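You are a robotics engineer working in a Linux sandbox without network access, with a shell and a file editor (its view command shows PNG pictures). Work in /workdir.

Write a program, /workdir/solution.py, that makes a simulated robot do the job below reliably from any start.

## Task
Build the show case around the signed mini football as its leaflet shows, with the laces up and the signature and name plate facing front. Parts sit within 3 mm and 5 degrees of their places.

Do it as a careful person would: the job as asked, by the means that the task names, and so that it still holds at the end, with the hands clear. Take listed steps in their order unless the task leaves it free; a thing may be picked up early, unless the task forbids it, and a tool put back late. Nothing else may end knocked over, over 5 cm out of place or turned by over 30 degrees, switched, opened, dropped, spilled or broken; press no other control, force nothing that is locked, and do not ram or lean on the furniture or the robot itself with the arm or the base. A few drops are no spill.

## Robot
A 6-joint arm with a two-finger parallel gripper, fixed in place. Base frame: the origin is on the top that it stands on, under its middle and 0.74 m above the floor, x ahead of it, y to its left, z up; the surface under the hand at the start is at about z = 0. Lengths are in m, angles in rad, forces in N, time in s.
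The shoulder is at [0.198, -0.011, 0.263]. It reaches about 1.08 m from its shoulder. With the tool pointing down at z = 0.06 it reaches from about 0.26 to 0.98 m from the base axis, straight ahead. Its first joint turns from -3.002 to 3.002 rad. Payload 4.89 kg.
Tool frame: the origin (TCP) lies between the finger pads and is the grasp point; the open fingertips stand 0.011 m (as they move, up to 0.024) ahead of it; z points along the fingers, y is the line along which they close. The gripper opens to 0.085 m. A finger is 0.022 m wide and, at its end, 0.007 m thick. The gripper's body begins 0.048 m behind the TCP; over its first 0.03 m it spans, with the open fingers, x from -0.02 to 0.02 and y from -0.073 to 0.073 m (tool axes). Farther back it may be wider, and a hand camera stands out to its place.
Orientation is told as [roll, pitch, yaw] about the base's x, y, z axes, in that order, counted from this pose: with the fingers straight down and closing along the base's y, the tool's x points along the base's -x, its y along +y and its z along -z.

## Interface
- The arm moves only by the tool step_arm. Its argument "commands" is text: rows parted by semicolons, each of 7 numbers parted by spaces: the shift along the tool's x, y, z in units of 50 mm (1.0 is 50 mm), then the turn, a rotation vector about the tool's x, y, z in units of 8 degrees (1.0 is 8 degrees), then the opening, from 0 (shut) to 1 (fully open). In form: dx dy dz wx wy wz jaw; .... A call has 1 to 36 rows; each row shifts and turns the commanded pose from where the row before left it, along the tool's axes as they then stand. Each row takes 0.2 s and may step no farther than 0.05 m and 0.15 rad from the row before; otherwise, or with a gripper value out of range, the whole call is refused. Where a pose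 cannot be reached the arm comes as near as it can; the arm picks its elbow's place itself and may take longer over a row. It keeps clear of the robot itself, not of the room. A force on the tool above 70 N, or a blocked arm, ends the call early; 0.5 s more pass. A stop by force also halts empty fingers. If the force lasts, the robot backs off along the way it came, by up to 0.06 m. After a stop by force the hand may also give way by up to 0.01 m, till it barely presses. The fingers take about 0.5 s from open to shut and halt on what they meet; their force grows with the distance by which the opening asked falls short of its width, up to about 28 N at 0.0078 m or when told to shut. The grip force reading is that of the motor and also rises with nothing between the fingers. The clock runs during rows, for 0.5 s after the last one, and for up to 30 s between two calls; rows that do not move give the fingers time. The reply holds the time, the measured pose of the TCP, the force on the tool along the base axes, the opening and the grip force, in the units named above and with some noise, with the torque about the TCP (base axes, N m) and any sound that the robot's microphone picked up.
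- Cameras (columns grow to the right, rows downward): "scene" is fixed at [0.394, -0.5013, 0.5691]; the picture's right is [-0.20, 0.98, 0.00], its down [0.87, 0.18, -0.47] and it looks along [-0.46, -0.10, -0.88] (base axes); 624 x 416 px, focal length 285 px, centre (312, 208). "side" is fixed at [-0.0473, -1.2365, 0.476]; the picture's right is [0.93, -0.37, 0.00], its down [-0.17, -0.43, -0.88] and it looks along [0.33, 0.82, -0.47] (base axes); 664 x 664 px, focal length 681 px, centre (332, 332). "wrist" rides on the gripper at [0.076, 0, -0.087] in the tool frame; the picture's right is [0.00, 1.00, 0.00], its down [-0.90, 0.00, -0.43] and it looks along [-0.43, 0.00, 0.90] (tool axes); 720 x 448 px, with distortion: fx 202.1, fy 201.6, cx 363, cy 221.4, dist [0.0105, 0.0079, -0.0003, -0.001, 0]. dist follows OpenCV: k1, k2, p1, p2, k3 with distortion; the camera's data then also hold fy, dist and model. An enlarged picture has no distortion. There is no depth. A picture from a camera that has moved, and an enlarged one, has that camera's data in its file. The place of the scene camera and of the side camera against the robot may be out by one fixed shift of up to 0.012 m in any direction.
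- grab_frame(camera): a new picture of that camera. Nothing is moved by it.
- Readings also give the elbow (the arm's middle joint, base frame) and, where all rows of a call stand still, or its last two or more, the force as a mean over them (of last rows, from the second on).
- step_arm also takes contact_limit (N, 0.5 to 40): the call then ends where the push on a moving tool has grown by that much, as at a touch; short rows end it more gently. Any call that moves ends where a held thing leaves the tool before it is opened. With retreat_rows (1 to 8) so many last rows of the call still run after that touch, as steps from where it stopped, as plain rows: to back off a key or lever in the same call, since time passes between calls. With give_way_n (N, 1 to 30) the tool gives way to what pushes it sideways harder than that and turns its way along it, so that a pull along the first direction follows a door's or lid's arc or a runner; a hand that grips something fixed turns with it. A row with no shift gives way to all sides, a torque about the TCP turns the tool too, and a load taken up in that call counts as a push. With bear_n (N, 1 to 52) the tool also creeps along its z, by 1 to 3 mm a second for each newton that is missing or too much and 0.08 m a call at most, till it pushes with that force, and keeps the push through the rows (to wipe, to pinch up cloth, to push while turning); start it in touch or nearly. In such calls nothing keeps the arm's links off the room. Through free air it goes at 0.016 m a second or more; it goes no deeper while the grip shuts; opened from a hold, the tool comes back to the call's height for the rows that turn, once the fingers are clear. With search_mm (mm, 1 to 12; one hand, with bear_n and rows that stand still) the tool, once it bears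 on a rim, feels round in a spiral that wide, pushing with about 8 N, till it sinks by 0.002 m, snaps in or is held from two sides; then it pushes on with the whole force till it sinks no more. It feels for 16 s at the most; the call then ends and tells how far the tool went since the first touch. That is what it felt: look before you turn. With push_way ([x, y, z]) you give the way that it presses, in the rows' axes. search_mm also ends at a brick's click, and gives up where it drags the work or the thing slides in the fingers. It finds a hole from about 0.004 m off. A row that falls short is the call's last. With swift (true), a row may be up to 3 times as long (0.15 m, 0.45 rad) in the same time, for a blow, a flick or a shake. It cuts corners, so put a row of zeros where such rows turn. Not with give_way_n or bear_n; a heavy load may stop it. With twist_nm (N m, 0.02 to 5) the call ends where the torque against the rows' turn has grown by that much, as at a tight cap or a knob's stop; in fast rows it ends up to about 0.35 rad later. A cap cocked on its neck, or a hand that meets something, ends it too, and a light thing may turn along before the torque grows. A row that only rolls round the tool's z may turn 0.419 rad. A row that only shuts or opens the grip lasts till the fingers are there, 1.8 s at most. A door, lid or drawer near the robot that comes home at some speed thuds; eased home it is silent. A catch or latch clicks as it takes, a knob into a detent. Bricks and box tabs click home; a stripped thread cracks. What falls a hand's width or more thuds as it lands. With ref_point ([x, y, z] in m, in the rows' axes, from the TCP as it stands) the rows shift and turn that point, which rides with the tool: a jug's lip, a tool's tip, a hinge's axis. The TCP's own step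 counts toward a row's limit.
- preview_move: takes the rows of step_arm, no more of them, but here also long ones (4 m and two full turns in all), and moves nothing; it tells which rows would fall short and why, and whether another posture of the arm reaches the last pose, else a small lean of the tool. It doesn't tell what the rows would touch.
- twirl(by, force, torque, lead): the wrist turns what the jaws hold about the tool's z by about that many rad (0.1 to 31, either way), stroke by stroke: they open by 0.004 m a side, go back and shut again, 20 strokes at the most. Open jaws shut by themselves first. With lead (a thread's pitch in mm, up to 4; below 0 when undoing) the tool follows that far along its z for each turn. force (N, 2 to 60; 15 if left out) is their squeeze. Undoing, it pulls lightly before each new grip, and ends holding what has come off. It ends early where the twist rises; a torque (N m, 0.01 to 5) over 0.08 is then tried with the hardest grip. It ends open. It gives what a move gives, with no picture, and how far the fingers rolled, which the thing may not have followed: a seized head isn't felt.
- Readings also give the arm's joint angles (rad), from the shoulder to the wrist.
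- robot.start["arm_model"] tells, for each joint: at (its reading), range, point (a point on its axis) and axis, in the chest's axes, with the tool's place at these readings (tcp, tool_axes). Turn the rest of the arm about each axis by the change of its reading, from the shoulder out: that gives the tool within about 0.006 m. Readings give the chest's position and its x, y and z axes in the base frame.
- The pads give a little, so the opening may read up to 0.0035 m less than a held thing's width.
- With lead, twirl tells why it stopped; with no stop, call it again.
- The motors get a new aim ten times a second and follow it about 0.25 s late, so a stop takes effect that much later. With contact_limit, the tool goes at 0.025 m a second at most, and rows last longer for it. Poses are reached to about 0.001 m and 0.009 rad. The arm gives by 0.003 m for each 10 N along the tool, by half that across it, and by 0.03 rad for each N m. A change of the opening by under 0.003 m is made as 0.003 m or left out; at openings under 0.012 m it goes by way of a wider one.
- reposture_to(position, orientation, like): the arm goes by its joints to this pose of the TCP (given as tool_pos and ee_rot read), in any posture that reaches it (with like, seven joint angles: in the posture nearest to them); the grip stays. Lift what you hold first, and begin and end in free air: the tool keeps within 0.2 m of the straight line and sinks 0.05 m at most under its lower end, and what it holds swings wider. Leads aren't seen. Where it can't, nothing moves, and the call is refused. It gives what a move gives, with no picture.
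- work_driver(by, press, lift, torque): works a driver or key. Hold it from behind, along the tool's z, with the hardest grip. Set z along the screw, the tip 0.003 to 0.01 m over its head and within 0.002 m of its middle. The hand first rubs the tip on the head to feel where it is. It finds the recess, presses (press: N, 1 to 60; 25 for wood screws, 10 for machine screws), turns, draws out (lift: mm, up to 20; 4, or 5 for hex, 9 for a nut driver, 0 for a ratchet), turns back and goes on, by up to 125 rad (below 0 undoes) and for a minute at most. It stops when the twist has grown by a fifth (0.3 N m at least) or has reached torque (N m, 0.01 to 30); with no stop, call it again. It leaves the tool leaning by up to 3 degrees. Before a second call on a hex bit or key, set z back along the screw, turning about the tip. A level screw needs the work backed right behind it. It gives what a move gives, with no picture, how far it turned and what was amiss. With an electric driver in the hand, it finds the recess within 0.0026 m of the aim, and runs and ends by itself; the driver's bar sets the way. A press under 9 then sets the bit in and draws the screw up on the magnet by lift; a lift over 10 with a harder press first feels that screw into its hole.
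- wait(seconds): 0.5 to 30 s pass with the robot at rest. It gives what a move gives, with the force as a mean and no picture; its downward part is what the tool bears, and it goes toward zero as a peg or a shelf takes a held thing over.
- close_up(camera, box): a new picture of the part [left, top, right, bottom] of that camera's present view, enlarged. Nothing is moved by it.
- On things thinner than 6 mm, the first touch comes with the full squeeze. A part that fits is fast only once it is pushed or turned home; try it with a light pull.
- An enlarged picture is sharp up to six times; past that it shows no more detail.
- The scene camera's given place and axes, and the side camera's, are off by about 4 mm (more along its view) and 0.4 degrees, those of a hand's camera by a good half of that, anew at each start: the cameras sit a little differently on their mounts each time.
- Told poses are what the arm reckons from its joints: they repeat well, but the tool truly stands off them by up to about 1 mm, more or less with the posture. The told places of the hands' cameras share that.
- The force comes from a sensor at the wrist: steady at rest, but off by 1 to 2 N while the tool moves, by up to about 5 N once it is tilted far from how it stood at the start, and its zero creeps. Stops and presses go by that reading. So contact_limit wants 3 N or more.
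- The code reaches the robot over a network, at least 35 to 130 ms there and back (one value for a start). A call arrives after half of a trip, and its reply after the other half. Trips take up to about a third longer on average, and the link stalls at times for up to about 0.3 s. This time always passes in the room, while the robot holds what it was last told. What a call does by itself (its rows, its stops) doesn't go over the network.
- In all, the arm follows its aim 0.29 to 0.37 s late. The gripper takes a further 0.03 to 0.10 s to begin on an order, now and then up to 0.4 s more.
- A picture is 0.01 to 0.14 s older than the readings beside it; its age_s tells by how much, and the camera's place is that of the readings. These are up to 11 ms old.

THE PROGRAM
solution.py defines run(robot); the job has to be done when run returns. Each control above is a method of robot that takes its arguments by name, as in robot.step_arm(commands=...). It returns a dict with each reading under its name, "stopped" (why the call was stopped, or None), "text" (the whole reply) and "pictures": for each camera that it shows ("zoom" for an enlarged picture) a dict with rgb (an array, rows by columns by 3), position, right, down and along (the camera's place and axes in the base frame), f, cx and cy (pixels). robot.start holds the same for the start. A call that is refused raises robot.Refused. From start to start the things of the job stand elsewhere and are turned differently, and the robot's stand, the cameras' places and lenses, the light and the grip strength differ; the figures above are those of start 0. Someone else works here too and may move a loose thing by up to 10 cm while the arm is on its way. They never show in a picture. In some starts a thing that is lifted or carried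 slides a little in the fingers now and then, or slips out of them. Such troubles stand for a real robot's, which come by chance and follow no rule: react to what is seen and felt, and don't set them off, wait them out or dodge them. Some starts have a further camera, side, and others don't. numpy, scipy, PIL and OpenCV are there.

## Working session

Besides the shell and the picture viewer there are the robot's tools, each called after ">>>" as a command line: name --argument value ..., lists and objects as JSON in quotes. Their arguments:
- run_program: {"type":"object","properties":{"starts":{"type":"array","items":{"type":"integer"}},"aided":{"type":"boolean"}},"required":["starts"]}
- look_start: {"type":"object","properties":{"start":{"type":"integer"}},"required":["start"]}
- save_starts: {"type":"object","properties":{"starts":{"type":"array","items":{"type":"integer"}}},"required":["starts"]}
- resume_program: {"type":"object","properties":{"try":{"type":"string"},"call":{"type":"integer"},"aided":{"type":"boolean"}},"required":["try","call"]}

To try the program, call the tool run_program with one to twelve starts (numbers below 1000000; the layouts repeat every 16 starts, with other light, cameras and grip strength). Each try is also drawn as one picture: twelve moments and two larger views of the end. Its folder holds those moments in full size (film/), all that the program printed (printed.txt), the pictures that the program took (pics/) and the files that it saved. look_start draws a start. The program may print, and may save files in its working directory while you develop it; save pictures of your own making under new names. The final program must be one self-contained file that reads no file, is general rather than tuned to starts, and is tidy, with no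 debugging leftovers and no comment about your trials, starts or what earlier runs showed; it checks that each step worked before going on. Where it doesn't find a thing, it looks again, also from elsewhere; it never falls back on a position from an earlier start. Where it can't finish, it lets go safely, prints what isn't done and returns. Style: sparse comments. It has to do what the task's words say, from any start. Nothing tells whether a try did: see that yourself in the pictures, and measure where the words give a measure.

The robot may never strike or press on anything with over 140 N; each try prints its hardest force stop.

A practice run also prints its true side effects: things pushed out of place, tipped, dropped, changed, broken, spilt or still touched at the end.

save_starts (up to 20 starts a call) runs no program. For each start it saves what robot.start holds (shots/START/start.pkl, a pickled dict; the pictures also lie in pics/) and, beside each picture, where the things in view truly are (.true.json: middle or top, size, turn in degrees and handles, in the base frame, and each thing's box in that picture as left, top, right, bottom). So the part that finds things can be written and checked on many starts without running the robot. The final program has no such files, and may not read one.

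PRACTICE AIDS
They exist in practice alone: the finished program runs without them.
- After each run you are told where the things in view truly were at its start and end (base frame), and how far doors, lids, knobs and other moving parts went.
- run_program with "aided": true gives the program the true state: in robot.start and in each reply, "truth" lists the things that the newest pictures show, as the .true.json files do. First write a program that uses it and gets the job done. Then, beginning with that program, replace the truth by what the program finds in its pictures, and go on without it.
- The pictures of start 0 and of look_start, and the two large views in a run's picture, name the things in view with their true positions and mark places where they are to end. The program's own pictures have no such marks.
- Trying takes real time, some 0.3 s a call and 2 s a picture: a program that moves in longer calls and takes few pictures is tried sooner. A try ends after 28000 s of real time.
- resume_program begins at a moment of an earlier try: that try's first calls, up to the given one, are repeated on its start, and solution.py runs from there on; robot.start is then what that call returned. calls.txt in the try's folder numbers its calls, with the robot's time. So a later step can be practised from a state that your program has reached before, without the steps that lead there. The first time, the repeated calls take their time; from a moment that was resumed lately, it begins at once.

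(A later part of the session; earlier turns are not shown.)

View /workdir/pics/m.png

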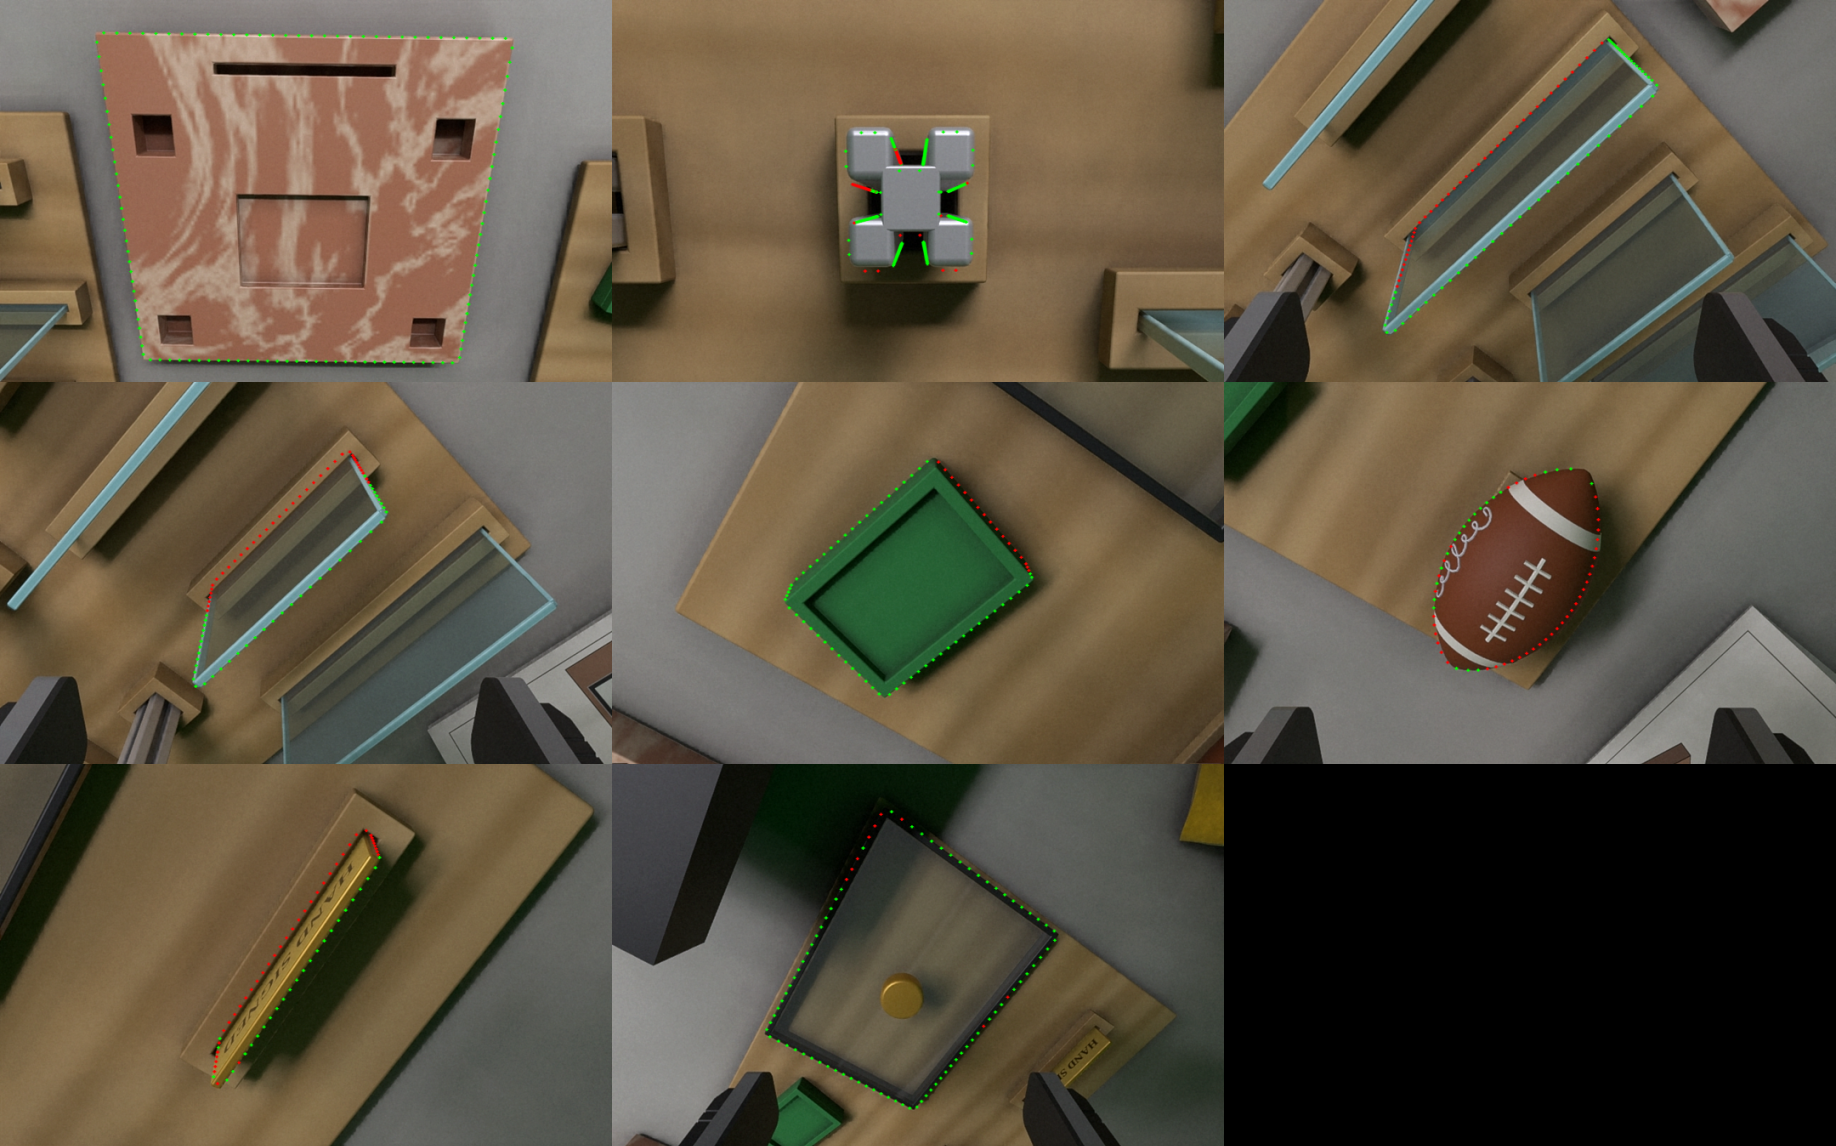

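```bash
cd /workdir && ls && wc -l src/* && cat src/a_geo.py src/b_shapes.py
```

```text
dv.py
lib0.py
meas.py
meas_base.py
mo.py
mont.py
pics
reach_an.py
runs
shots
solution.py
src
start0
t1.py
tools_list.py
v4
  111 src/a_geo.py
  118 src/b_shapes.py
  139 src/c_fit.py
  368 total
"""Builds the football show case in the order of its leaflet.

Every part is found by its colour, then measured by fitting its edges in enlarged pictures of
the hand camera. Held parts are measured again over their places, felt in, and checked afterwards.
"""
import itertools
import math

import cv2
import numpy as np
from scipy.ndimage import gaussian_filter1d
from scipy.spatial.transform import Rotation

MM = 1e-3
X, Y, Z = np.eye(3)


class Trouble(Exception):
    """A step did not work."""


# ---------------------------------------------------------------- poses (4 x 4 matrices)

def pose(at=(0, 0, 0), turn=(0, 0, 0)):
    T = np.eye(4)
    T[:3, :3] = Rotation.from_rotvec(turn).as_matrix()
    T[:3, 3] = at
    return T


def flat(x, y, z, yaw=0.0):
    return pose((x, y, z), yaw * Z)


def inv(T):
    return np.linalg.inv(T)


def apply(T, points):
    return np.asarray(points) @ T[:3, :3].T + T[:3, 3]


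def shifted(T, by):
    return pose(by) @ T


def turn_of(T):
    return Rotation.from_matrix(T[:3, :3]).as_rotvec()


def gap(A, B):
    """Distance and angle between two poses."""
    D = inv(A) @ B
    return np.linalg.norm(D[:3, 3]), np.linalg.norm(turn_of(D))


def yaw_of(T):
    return math.atan2(T[1, 0] - T[0, 1], T[0, 0] + T[1, 1])


def wrap(angle):
    return (angle + math.pi) % math.tau - math.pi


def unit(v):
    return v / (np.linalg.norm(v, axis=-1, keepdims=True) + 1e-12)


def dot(a, b):
    return (a * b).sum(-1)


def ramp(v, low, high):
    return np.clip((v - low) / (high - low), 0, 1)


def signs(n):
    return np.array(list(itertools.product((-1.0, 1.0), repeat=n)))


def box(centre, half):
    """A box given in millimetres, as (pose, half sizes)."""
    return pose(np.array(centre) * MM), np.array(half) * MM


def moved(T, boxes):
    return [(T @ B, half) for B, half in boxes]


def corners(boxes):
    return np.vstack([apply(B, signs(3) * half) for B, half in boxes])


def inside(points, boxes, margin=0.0):
    hit = np.zeros(len(points), bool)
    for B, half in boxes:
        hit |= (np.abs(apply(inv(B), points)) < half + margin).all(1)
    return hit


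def hidden(points, eye, boxes):
    """Which points a box hides from the eye."""
    hit = np.zeros(len(points), bool)
    for B, half in boxes:
        local = inv(B)
        p = apply(local, points)
        ray = apply(local, eye) - p + 1e-12
        a, b = (-half - p) / ray, (half - p) / ray
        enter, leave = np.minimum(a, b).max(1), np.maximum(a, b).min(1)
        hit |= (enter < leave) & (leave > 0) & (enter < 1)
    return hit


# ---------------------------------------------------------------- colours (of white-balanced pixels)

def hues(rgb):
    r, g, b = np.moveaxis(rgb + 6.0, -1, 0)
    return np.log(r / g), np.log(b / g), (r + g + b) / 3


def salmon(rgb):
    red, blue, light = hues(rgb)
    return ramp(red, .06, .14) * ramp(red, .75, .6) * ramp(blue + .5 * red, -.26, -.16) * ramp(light, 40, 60)


def green(rgb):
    red, blue, light = hues(rgb)
    return ramp(red, -.3, -.55) * ramp(blue, -.2, -.4) * ramp(light, 20, 35)


def leather(rgb):
    red, blue, light = hues(rgb)
    return ramp(red, .4, .55) * ramp(blue, -.05, -.15)


def gold(rgb):
    red, blue, light = hues(rgb)
    return ramp(blue, -.7, -.9) * ramp(red, 0, .12) * ramp(light, 30, 45)


def metal(rgb):
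    red, blue, light = hues(rgb)
    return ramp(np.hypot(red, blue), .32, .2) * ramp(light, 30, 50)


def cyan(rgb):
    red, blue, light = hues(rgb)
    return ramp(red, -.1, -.22) * ramp(blue, -.2, -.08) * ramp(light, 55, 85)


def black(rgb):
    red, blue, light = hues(rgb)
    return ramp(light, 75, 50) * ramp(np.hypot(red, blue), .6, .35)


def wood(rgb):
    red, blue, light = hues(rgb)
    return ramp(red, .05, .13) * ramp(red, .5, .4) * ramp(blue + .5 * red, -.2, -.3) * ramp(light, 45, 65)


# ---------------------------------------------------------------- the parts

class Shape:
    """A part made of boxes with rounded edges, less some cut-out boxes; the origin is its middle."""

    def __init__(self, name, colour, boxes, cuts=(), bevel=0.5, piece=4.0, clear=False):
        self.name, self.colour, self.boxes, self.bevel = name, colour, boxes, bevel * MM
        self.opaque = [] if clear else boxes
        self.half = np.abs(corners(boxes)).max(0)
        pieces = []
        for (B, half), axis, side in itertools.product([*boxes, *cuts], range(3), signs(2)):
            along, u, v = np.roll(np.eye(3), -axis, 0)
            length = 2 * half[axis] - 2 * self.bevel - 0.6 * MM
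            if length < 1.5 * MM:
                continue
            n = math.ceil(length / piece / MM)
            steps = ((np.arange(n) + .5) / n - .5) * length
            points = B[:3, 3] + half * (side[0] * u + side[1] * v) + steps[:, None] * along
            around = [points + 0.1 * MM * (a * u + b * v) for a, b in signs(2)]
            solid = np.array([inside(q, boxes) & ~inside(q, cuts) for q in around])
            for k in np.flatnonzero(solid.sum(0) == 1):
                a, b = signs(2)[solid[:, k].argmax()]
                pieces.append([points[k], along * length / n / 2, -a * u, -b * v])
        self.pieces = np.array(pieces)

    def outline(self, eye):
        """Pieces of the edges seen against what lies behind them: middles, half lengths, outward normals."""
        points, along, n1, n2 = np.moveaxis(self.pieces, 1, 0)
        sight = unit(eye - points)
        out = unit(np.cross(along, sight))
        out *= np.sign(dot(out, n1 + n2))[:, None]
        keep = (dot(n1, sight) * dot(n2, sight) < 0) & ~hidden(points + 0.3 * MM * out, eye, self.opaque)
        return (points + self.bevel * (out - n1 - n2))[keep], along[keep], out[keep]


class Ball(Shape):
    @staticmethod
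    def radius(x):
        return 26 * MM * (1 - (x / (47 * MM)) ** 2) ** 0.7

    def outline(self, eye):
        x = np.tile(np.linspace(-45, 45, 31) * MM, 2)
        r = self.radius(x)
        slope = (self.radius(x + 1e-5) - r) / 1e-5
        reach = (r + slope * (eye[0] - x)) / math.hypot(eye[1], eye[2])
        angle = math.atan2(eye[2], eye[1]) + np.repeat([-1, 1], 31) * np.arccos(np.clip(reach, -1, 1))
        points = np.c_[x, r * np.cos(angle), r * np.sin(angle)]
        out = unit(np.c_[-slope, np.cos(angle), np.sin(angle)])
        keep = np.abs(reach) < 1
        return points[keep], (unit(np.cross(out, eye - points)) * MM)[keep], out[keep]


def pane(name, half):
    return Shape(name, cyan, [box((0, 0, 0), (half, 1.5, 37))], [box((0, 0, 0), (half - 1.2, 3, 35.8))],
                 bevel=0.4, clear=True)


CASE_Y, POST_X, POST_Y, SLOT_Y = 9.8, 62.05, 45.05, -60.4
BASE = Shape("base", salmon, [box((0, 0, 0), (80, 72, 11))],
             [box((i * POST_X, CASE_Y + j * POST_Y, 11), (7.95, 7.95, 14)) for i, j in signs(2)]
             + [box((0, CASE_Y, 11), (29.25, 21.5, 4)), box((0, SLOT_Y, 11), (35.7, 2.15, 8))], bevel=0.4, piece=5)
CRADLE = Shape("cradle", green, [box((0, 0, 0), (28.4, 21, 8))], [box((0, 0, 8), (24.4, 17, 8))], piece=3)
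BALL = Ball("football", leather, [box((0, 0, 0), (47, 10, 10)), box((0, 0, 0), (36, 19, 19)),
                                  box((0, 0, 0), (22, 26, 26))])
PLATE = Shape("name plate", gold, [box((0, 0, 0), (35, 1.5, 13))], bevel=0.4, piece=3)
POST = Shape("post", metal, [box((i * 4.8, j * 4.8, 0), (2.7, 2.7, 44.5)) for i, j in signs(2)]
             + [box((0, 0, 0), (3.5, 3.5, 44.5))], bevel=0.8, piece=3)
SHORT_PANE, LONG_PANE = pane("short pane", 40.5), pane("long pane", 57.5)
LID = Shape("lid", black, [box((0, 0, -10.5), (74.3, 57.3, 5.5))], [box((0, 0, -10.5), (71.3, 54.3, 9))], piece=6)
```

```bash
cd /workdir && cat src/c_fit.py dv.py t1.py lib0.py reach_an.py
```

```text
# ---------------------------------------------------------------- pictures and edge fitting

class View:
    """A picture without distortion; `cover` holds the boxes that may stand in front of things."""

    def __init__(self, picture, gains=1.0, mount=np.eye(4), cover=()):
        self.rgb = (picture["rgb"] * gains).astype(np.float32)
        self.f, self.centre = picture["f"], np.array([picture["cx"], picture["cy"]])
        self.told = np.eye(4)
        axes = np.c_[picture["right"], picture["down"], picture["along"]]
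        self.told[:3, :3] = Rotation.from_matrix(axes).as_matrix()
        self.told[:3, 3] = picture["position"]
        self.frame, self.cover = self.told @ mount, list(cover)

    @property
    def eye(self):
        return self.frame[:3, 3]

    def project(self, points):
        local = apply(inv(self.frame), points)
        return self.centre + self.f * local[..., :2] / np.maximum(local[..., 2:], 1e-3)

    def shows(self, points, margin=3):
        uv = self.project(points)
        framed = ((uv > margin) & (uv < np.array(self.rgb.shape[1::-1]) - 1 - margin)).all(-1)
        return framed & ~hidden(points, self.eye, self.cover)

    def sample(self, uv, image=None):
        image = self.rgb if image is None else image
        grid = uv.reshape(len(uv), -1, 2).astype(np.float32)
        return cv2.remap(image, grid, None, cv2.INTER_LINEAR).reshape(*uv.shape[:-1], *image.shape[2:])


class Edges:
    """How strongly a view shows a part's edge, at steps across each piece of its expected outline."""

    STEPS = 24

    def __init__(self, shape, T, view, reach):
        points, along, out = shape.outline(apply(inv(T), view.eye))
        points, along, out = apply(T, points), along @ T[:3, :3].T, out @ T[:3, :3].T
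        keep = view.shows(points + along) & view.shows(points - along) & view.shows(points + 0.7 * MM * out)
        self.points, along, self.out = points[keep], along[keep], out[keep]
        self.view, self.count = view, int(keep.sum())
        if not self.count:
            return
        uv = view.project(self.points)
        lengthwise = view.project(self.points + along) - uv
        across = (view.project(self.points + 1e-4 * self.out) - uv) / 1e-4
        way = unit(lengthwise)
        across -= way * dot(across, way)[:, None]
        pixel = 1 / np.median(np.linalg.norm(across, axis=1))
        self.step = (reach + 3 * pixel) / self.STEPS
        self.offsets = np.arange(-self.STEPS, self.STEPS + 1) * self.step
        grid = (uv[:, None, None] + self.offsets[:, None, None] * across[:, None, None]
                + np.linspace(-.9, .9, 7)[:, None] * lengthwise[:, None, None])
        colours = view.sample(grid).mean(2)
        blur = max(0.6 * pixel / self.step, 0.7)
        slope = np.linalg.norm(gaussian_filter1d(colours, blur, axis=1, order=1, mode="nearest"), axis=2)
        self.contrast = slope * max(1.5 * blur, pixel / self.step) * 2.5
        like = shape.colour(colours)
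        back = np.clip(np.arange(len(self.offsets)) - round(max(1.8 * pixel / self.step, 1)), 0, None)
        self.strength = self.contrast / (self.contrast + 30) * (0.15 + 0.85 * like[:, back])
        self.pixel = pixel
        self.weight = np.clip(np.linalg.norm(lengthwise, axis=1) * pixel / MM, 0.1, 1)

    def jacobian(self, frame):
        """Outward shift of each piece for small shifts and turns in the given frame."""
        points, out = apply(inv(frame), self.points), self.out @ frame[:3, :3]
        return np.c_[out, np.cross(points, out)]

    def peaks(self, spread):
        """Offset and strength of the likeliest edge across each piece."""
        c = self.contrast
        top = (c[:, 1:-1] >= c[:, :-2]) & (c[:, 1:-1] > c[:, 2:])
        odds = self.strength[:, 1:-1] ** 2 * top * np.exp(-0.5 * (self.offsets[1:-1] / spread) ** 2)
        rows, k = np.arange(self.count), odds.argmax(1) + 1
        a, b, d = c[rows, k - 1], c[rows, k], c[rows, k + 1]
        fine = np.clip(0.5 * (a - d) / np.minimum(a - 2 * b + d, -1e-6), -.5, .5)
        return self.offsets[k] + fine * self.step, self.strength[rows, k] * (odds.max(1) > 0)


def nudged(T, frame, by):
    return frame @ pose(by[:3], by[3:]) @ inv(frame) @ T


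def sweep(shape, T, views, frame, spans):
    """The best pose on a grid over the given spans of the frame's six freedoms."""
    size = np.r_[1, 1, 1, [np.linalg.norm(shape.half)] * 3]
    reach = float(np.linalg.norm(spans * size))
    seen = [e for e in (Edges(shape, T, v, reach) for v in views) if e.count]
    if not seen:
        return T
    jacobians = [e.jacobian(frame) for e in seen]
    lever = np.percentile(np.abs(np.vstack(jacobians)), 90, axis=0)
    counts = np.minimum(np.ceil(spans * lever / max(0.5 * MM, reach / 20)), 12).astype(int)
    grid = np.array(list(itertools.product(*(np.linspace(-s, s, 2 * n + 1) if n else [0.0]
                                             for s, n in zip(spans, counts)))), np.float32)
    score = np.zeros(len(grid))
    for e, J in zip(seen, jacobians):
        strength = gaussian_filter1d(e.strength * e.weight[:, None], 0.6, axis=1)
        for row, j in zip(strength, J / e.step):
            score += row[np.clip(np.rint(grid @ j).astype(int) + e.STEPS, 0, 2 * e.STEPS)]
    score *= 1 - 0.05 * ((grid / (spans + 1e-9)) ** 2).sum(1)
    return nudged(T, frame, grid[score.argmax()].astype(float))


def robust_step(J, offsets, weights, prior, drift, scale):
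    """Least squares step that plays down outliers and is drawn back to the prior."""
    step = np.zeros(J.shape[1])
    for _ in range(6):
        w = weights / (1 + ((offsets - J @ step) / scale) ** 2) ** 2 / (0.3 * MM) ** 2
        normal = J.T @ (J * w[:, None]) + np.diag(prior ** -2.0)
        step = np.linalg.solve(normal, J.T @ (w * offsets) - drift / prior ** 2)
    return step


def fit(shape, T, views, prior, spans=None, frame=None, reaches=(2, 1.2, 0.7, 0.6)):
    """Fits a part's pose to its edges. Gives the pose and the share of its outline that was found."""
    frame, prior, start = T if frame is None else frame, np.array(prior), T
    if spans is not None:
        T = sweep(shape, T, views, frame, np.array(spans))
    share = 0.0
    for reach in np.array(reaches) * MM:
        seen = [e for e in (Edges(shape, T, v, reach) for v in views) if e.count]
        if sum(e.count for e in seen) < 8:
            return T, 0.0
        pixel = np.mean([e.pixel for e in seen])
        offsets, strength = np.hstack([e.peaks(max(0.6 * reach, pixel)) for e in seen])
        J, weight = np.vstack([e.jacobian(frame) for e in seen]), np.hstack([e.weight for e in seen])
        drift = inv(frame) @ T @ inv(start) @ frame
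        step = robust_step(J, offsets, strength * weight, prior, np.r_[drift[:3, 3], turn_of(drift)],
                           max(0.6 * reach, pixel))
        T = nudged(T, frame, step)
        found = np.abs(offsets - J @ step) < max(0.35 * MM, 0.8 * pixel)
        share = np.average(found * ramp(strength, 0.1, 0.35), weights=weight)
    return T, float(share)
import glob,json,pickle,os,sys
exec(''.join(open(f).read() for f in sorted(glob.glob('/workdir/src/[a-z]_*.py'))))
np.set_printoptions(precision=2,suppress=True,linewidth=200)
def show(T): return f"{np.round(T[:3,3]*1e3,2)} {np.round(np.degrees(Rotation.from_matrix(T[:3,:3]).as_euler('xyz')),2)}"
def draw(view,items,sc=1,gain=1.0):
    im=np.clip(view.rgb*gain,0,255).astype(np.uint8)[...,::-1].copy()
    im=cv2.resize(im,None,fx=sc,fy=sc,interpolation=cv2.INTER_CUBIC)
    for shape,T in items:
        e=Edges(shape,T,view,.6*MM)
        if not e.count: continue
        o,s=e.peaks(max(.4*MM,e.pixel)); uv=(view.project(e.points)+.5)*sc-.5
        for p,oo,ss in zip(uv,o,s):
            ok=abs(oo)<max(.35*MM,.8*e.pixel) and ss>.2
            cv2.circle(im,tuple(np.rint(p*16).astype(int)),20,(0,255,0) if ok else (0,0,255),-1,cv2.LINE_AA,4)
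    return im
def tile(ims,cols,out='/workdir/pics/m.png',sc=1):
    ims=[cv2.resize(i,None,fx=sc,fy=sc,interpolation=cv2.INTER_AREA) for i in ims] if sc!=1 else ims
    h=max(i.shape[0] for i in ims); w=max(i.shape[1] for i in ims); rows=-(-len(ims)//cols)
    M=np.zeros((rows*h,cols*w,3),np.uint8)
    for k,i in enumerate(ims): M[k//cols*h:k//cols*h+i.shape[0],k%cols*w:k%cols*w+i.shape[1]]=i if i.ndim==3 else i[...,None]
    cv2.imwrite(out,M)
def loadpic(f):
    d={k:(np.array(v) if isinstance(v,list) else v) for k,v in json.load(open(f[:-4]+'.json')).items()}
    d['rgb']=cv2.imread(f)[...,::-1].copy(); return d
from dv import *
import time
L=pickle.load(open('runs/004_start0/log.pkl','rb'))
D=pose(np.array([1.22,-.17,1.44])*1e-3,np.array([-2.19,.21,-.27])*1e-3)
V=[View(l['pic'],np.array([1.05,1.05,1.1]),D) for l in L]
r=np.radians
jobs=[(BASE,flat(.204,-.512,.011,r(-91)),range(0,9,2)),(POST,flat(.225,-.785,.0535,r(-90)),range(11,19)),(LONG_PANE,flat(.248,-.683,.046,r(-90)),range(19,22)),(SHORT_PANE,flat(.306,-.683,.046,r(-90)),range(22,25)),(CRADLE,flat(.234,-.335,.017,r(-105)),range(25,29)),(BALL,flat(.367,-.329,.035,r(-90)),range(29,33)),(PLATE,flat(.365,-.194,.022,r(-90)),range(33,37)),(LID,flat(.243,-.203,.025,r(-90)),range(37,41))]
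ims=[]
for sh,T0,idx in jobs:
    print(sh.name)
    tilt=.04 if 'pane' in sh.name or sh is PLATE else .003
    for k in [[i] for i in idx]+[list(idx)]:
        t=time.time()
        T,s=fit(sh,T0,[V[i] for i in k],[.01,.01,.002,tilt,.003,.1],[.004,.004,0,tilt*(tilt>.01),0,.06])
        print('  ',k,show(T),round(s,2),round(time.time()-t,2))
    ims.append(draw(V[k[1]],[(sh,T)]))
tile(ims,3,sc=.85)
import numpy as np, cv2, pickle, math, time
from scipy.spatial.transform import Rotation as Rot
R0=np.diag([-1.,1.,-1.])
def rot_of(rpy): return Rot.from_euler('xyz',rpy).as_matrix()@R0
def down(yaw,pitch=0,roll=0): return Rot.from_euler('z',yaw).as_matrix()@Rot.from_euler('xy',[roll,pitch]).as_matrix()@R0
class Arm:
    def __init__(s,robot):
        s.r=robot; s.last=robot.start
        s.p=np.array(s.last['tool_pos']); s.R=rot_of(s.last['ee_rot']); s.jaw=1.0
    def rows(s,p,R,step=0.045,ang=0.13,jaw=None):
        rv=Rot.from_matrix(s.R.T@R).as_rotvec(); d=np.array(p)-s.p
        n=max(1,math.ceil(max(np.linalg.norm(d)/step,np.linalg.norm(rv)/ang)))
        if jaw is not None: s.jaw=jaw
        out=[]; Rc=s.R; dR=Rot.from_rotvec(rv/n).as_matrix()
        for i in range(n):
            out.append(list(Rc.T@d/n/0.05)+list(rv/n/np.radians(8))+[s.jaw]); Rc=Rc@dR
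        s.p=np.array(p,float); s.R=R
        return out
    def send(s,rows,**k):
        while rows:
            c,rows=rows[:36],rows[36:]
            s.last=s.r.step_arm(commands='; '.join(' '.join(f'{v:.5f}' for v in r) for r in c),**k)
        return s.last
    def go(s,p,R=None,step=0.045,jaw=None,hold=1,**k):
        rows=s.rows(p,s.R if R is None else R,step,jaw=jaw)+[[0]*6+[s.jaw]]*hold
        r=s.send(rows,**k)
        print('go',np.round(p,4),'->',r['tool_pos'],r['ee_rot'],r['ft_force'],r['grip_width'],r['gripper_force'],r['stopped'],r['clock'],list(r['pictures']))
        return r
def project(c,P):
    d=np.atleast_2d(P)-c['position']; z=d@c['along']
    return np.c_[c['cx']+c['f']*(d@c['right'])/z, c['cy']+c.get('fy',c['f'])*(d@c['down'])/z]
def wrist_cam(a,robot):
    w=robot.start['pictures']['wrist']; Rs=rot_of(robot.start['ee_rot']); ps=np.array(robot.start['tool_pos'])
    R=rot_of(a.last['ee_rot']); p=np.array(a.last['tool_pos']); M=R@Rs.T
    c=dict(w); c['position']=p+M@(w['position']-ps)
    for k in ('right','down','along'): c[k]=M@w[k]
    return c
LOG=[]
def shoot(a,robot,P,half,tag):
    c=wrist_cam(a,robot); P=np.array(P,float); h=np.array(half)
    uv=project(c,np.array([P+h*[i,j,k] for i in(-1,1) for j in(-1,1) for k in(-1,1)]))
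    lo=np.maximum(uv.min(0),0); hi=np.minimum(uv.max(0),[720,448])
    box=[int(lo[0]),int(lo[1]),int(hi[0]),int(hi[1])]
    r=robot.close_up(camera='wrist',box=box); z=r['pictures']['zoom']
    print(tag,box,z['rgb'].shape,z['f'],z['cx'],z['cy'])
    LOG.append(dict(tag=tag,pic=z,tool_pos=a.last['tool_pos'],ee_rot=a.last['ee_rot'],box=box,q=a.last['joint angles']))
    return z
def view(a,P,yaw,h,back=0.03,pitch=0):
    R=down(yaw,pitch); p=np.array(P)-R@[back,0,h]
    a.go(p,R,hold=2)
import pickle,numpy as np
L=pickle.load(open('runs/009_start6/log.pkl','rb'))
def joints(p,R):
    W=p-0.2421*R[:,2]-[.06,0,.263]; r=np.hypot(*W[:2])
    q1=np.arctan2(W[1],W[0])-np.arcsin(min(1,.1333/r)); n=np.array([-np.sin(q1),np.cos(q1),0]); e=np.array([np.cos(q1),np.sin(q1),0])
    a=np.cross(n,R[:,2]); a/=np.linalg.norm(a); w=W+.0997*a
    q6=np.arctan2(R[:,2]@np.cross(a,R[:,0]),a@R[:,0])
    F=np.array([e,n,[0,0,1]])
    return q1,q6,w@e,w[2],F@(p+R@[.076,0,-.087]-[.06,0,.263]),F@W,F@(p-[.06,0,.263])
rows=[]
for p,R,yaw,lean,t in L:
    q1,q6,u,v,cam,W,P=joints(p,R); ok='every row' in t
    rows.append((ok,u,v,np.hypot(u,v),q6,lean,p[2],*cam,*W,'body' in t))
rows=np.array(rows)
np.set_printoptions(linewidth=200,suppress=True,precision=3)
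print(rows[:,0].mean())
for v0 in np.arange(-.04,.26,.03):
    m=(rows[:,2]>=v0)&(rows[:,2]<v0+.03)
    print(round(v0,2),'ok min u',np.sort(rows[m&(rows[:,0]>0),1])[:4],'bad max u',np.sort(rows[m&(rows[:,0]==0),1])[-5:])
print(rows[(rows[:,0]==0)&(rows[:,1]>.15)])
print('-----')
import re
for (p,R,yaw,lean,t),r in zip(L,rows):
    if not r[0] and r[3]>.148: print(p.round(3),round(r[3],3),'q6',round(r[4],2),'lean',round(lean,2),re.search(r'short by.{24}',t).group(0),'NO' if 'no clear' in t else t[-50:])
print('ok:',np.sort(rows[rows[:,0]>0,3])[:12])
```

View /workdir/start0/pics/000_side.png

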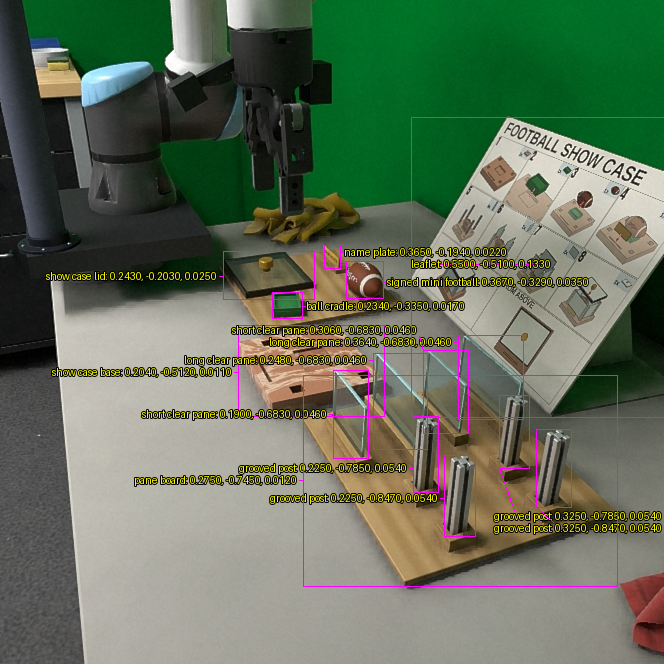

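```bash
cd /workdir && ls v4 | head -50 && cat mont.py && cat shots/0/pics/*wrist*.true.json | head -c 2500; ls shots/0/pics runs runs/009_start6
```

```text
00_base.png
01_base.png
02_base.png
03_base.png
04_base.png
05_base.png
06_base.png
07_base.png
08_base.png
09_socket.png
10_socket.png
11_posttop.png
12_post.png
13_posttop.png
14_post.png
15_posttop.png
16_post.png
17_posttop.png
18_post.png
19_pane.png
20_pane.png
21_pane.png
22_pane.png
23_pane.png
24_pane.png
25_cradle.png
26_cradle.png
27_cradle.png
28_cradle.png
29_ball.png
30_ball.png
31_ball.png
32_ball.png
33_plate.png
34_plate.png
35_plate.png
36_plate.png
37_lid.png
38_lid.png
39_lid.png
40_lid.png
import cv2,sys,numpy as np
out=sys.argv[1]; cols=int(sys.argv[2]); sc=float(sys.argv[3]); fs=sys.argv[4:]
ims=[cv2.imread(f) for f in fs]
ims=[cv2.resize(i,None,fx=sc,fy=sc,interpolation=cv2.INTER_AREA if sc<1 else cv2.INTER_CUBIC) for i in ims]
h=max(i.shape[0] for i in ims); w=max(i.shape[1] for i in ims)
rows=(len(ims)+cols-1)//cols
M=np.zeros((rows*h,cols*w,3),np.uint8)
for k,i in enumerate(ims):
    M[k//cols*h:k//cols*h+i.shape[0],k%cols*w:k%cols*w+i.shape[1]]=i
    cv2.putText(M,fs[k].split('/')[-1][:-4],(k%cols*w+3,k//cols*h+14),0,0.45,(0,255,255),1)
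cv2.imwrite(out,M)
{"time_s": 0.0, "things": [{"name": "show case base", "centre": [0.204, -0.512, 0.011], "size": [0.16, 0.144, 0.022], "yaw": -91.0, "tilt": 0, "foot_top_z": [0.0, 0.022], "box": [361, 163, 460, 242]}, {"name": "ball cradle", "centre": [0.234, -0.335, 0.017], "size": [0.057, 0.042, 0.016], "yaw": -105.0, "tilt": 0, "foot_top_z": [0.009, 0.025], "box": [479, 206, 524, 237]}, {"name": "signed mini football", "centre": [0.367, -0.329, 0.035], "size": [0.094, 0.052, 0.052], "yaw": -90.0, "tilt": 0, "foot_top_z": [0.009, 0.061], "box": [472, 270, 513, 298]}, {"name": "grooved post", "centre": [0.225, -0.785, 0.054], "size": [0.015, 0.015, 0.089], "yaw": -90.0, "tilt": 0, "foot_top_z": [0.009, 0.098], "box": [225, 213, 261, 243]}, {"name": "grooved post", "centre": [0.225, -0.847, 0.054], "size": [0.015, 0.015, 0.089], "yaw": -90.0, "tilt": 0, "foot_top_z": [0.009, 0.098], "box": [181, 213, 226, 243]}, {"name": "grooved post", "centre": [0.325, -0.785, 0.054], "size": [0.015, 0.015, 0.089], "yaw": -90.0, "tilt": 0, "foot_top_z": [0.009, 0.098]}, {"name": "grooved post", "centre": [0.325, -0.847, 0.054], "size": [0.015, 0.015, 0.089], "yaw": -90.0, "tilt": 0, "foot_top_z": [0.009, 0.098], "box": [204, 260, 240, 294]}, {"name": "long clear pane", "centre": [0.364, -0.683, 0.046], "size": [0.115, 0.003, 0.074], "yaw": -90.0, "tilt": 2, "foot_top_z": [0.009, 0.083], "box": [282, 276, 346, 301]}, {"name": "short clear pane", "centre": [0.19, -0.683, 0.046], "size": [0.081, 0.003, 0.074], "yaw": -90.0, "tilt": 2, "foot_top_z": [0.009, 0.083], "box": [273, 197, 333, 215]}, {"name": "short clear pane", "centre": [0.306, -0.683, 0.046], "size": [0.081, 0.003, 0.074], "yaw": -90.0, "tilt": 2, "foot_top_z": [0.009, 0.083], "box": [289, 253, 337, 276]}, {"name": "long clear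 pane", "centre": [0.248, -0.683, 0.046], "size": [0.115, 0.003, 0.074], "yaw": -90.0, "tilt": 2, "foot_top_z": [0.009, 0.083], "box": [269, 227, 344, 248]}, {"name": "show case lid", "centre": [0.243, -0.203, 0.025], "size": [0.149, 0.115, 0.032], "yaw": -90.0, "tilt": 0, "foot_top_z": [0.009, 0.041], "box": [517, 195, 637, 254]}, {"name": "name plate", "centre": [0.365, -0.194, 0.022], "size": [0.07, 0.003, 0.026], "yaw": -90.0, "tilt": 0, "foot_top_z": [0.009, 0.035], "box": [532, 276, 575, 284]}, {"name": "pane board", "centre": [0.275, -0.745, 0.012], "size": [0.26, 0.23, 0.023], "yaw": -90.0, "tilt": 0, "foot_top_z": [0.0, 0.023], "box": [198, 179, 352, 283]}, {"name": "leaflet", "centre": [0.55, -0.runs:
002_start0
003_start9
004_start0
005_start0
006_start0
007_start0
008_start6
009_start6

runs/009_start6:
calls.txt
film
film.png
log.pkl
pics
printed.txt
solution.py

shots/0/pics:
000_scene.json
000_scene.png
000_scene.true.json
000_side.json
000_side.png
000_side.true.json
000_wrist.json
000_wrist.png
000_wrist.true.json
```

```bash
cd /workdir && python3 mont.py pics/m.png 3 0.85 v4/29_ball.png v4/30_ball.png v4/31_ball.png v4/32_ball.png v4/33_plate.png v4/34_plate.png v4/37_lid.png v4/38_lid.png v4/39_lid.png v4/25_cradle.png v4/26_cradle.png v4/19_pane.png
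```

```text
(no output)
```

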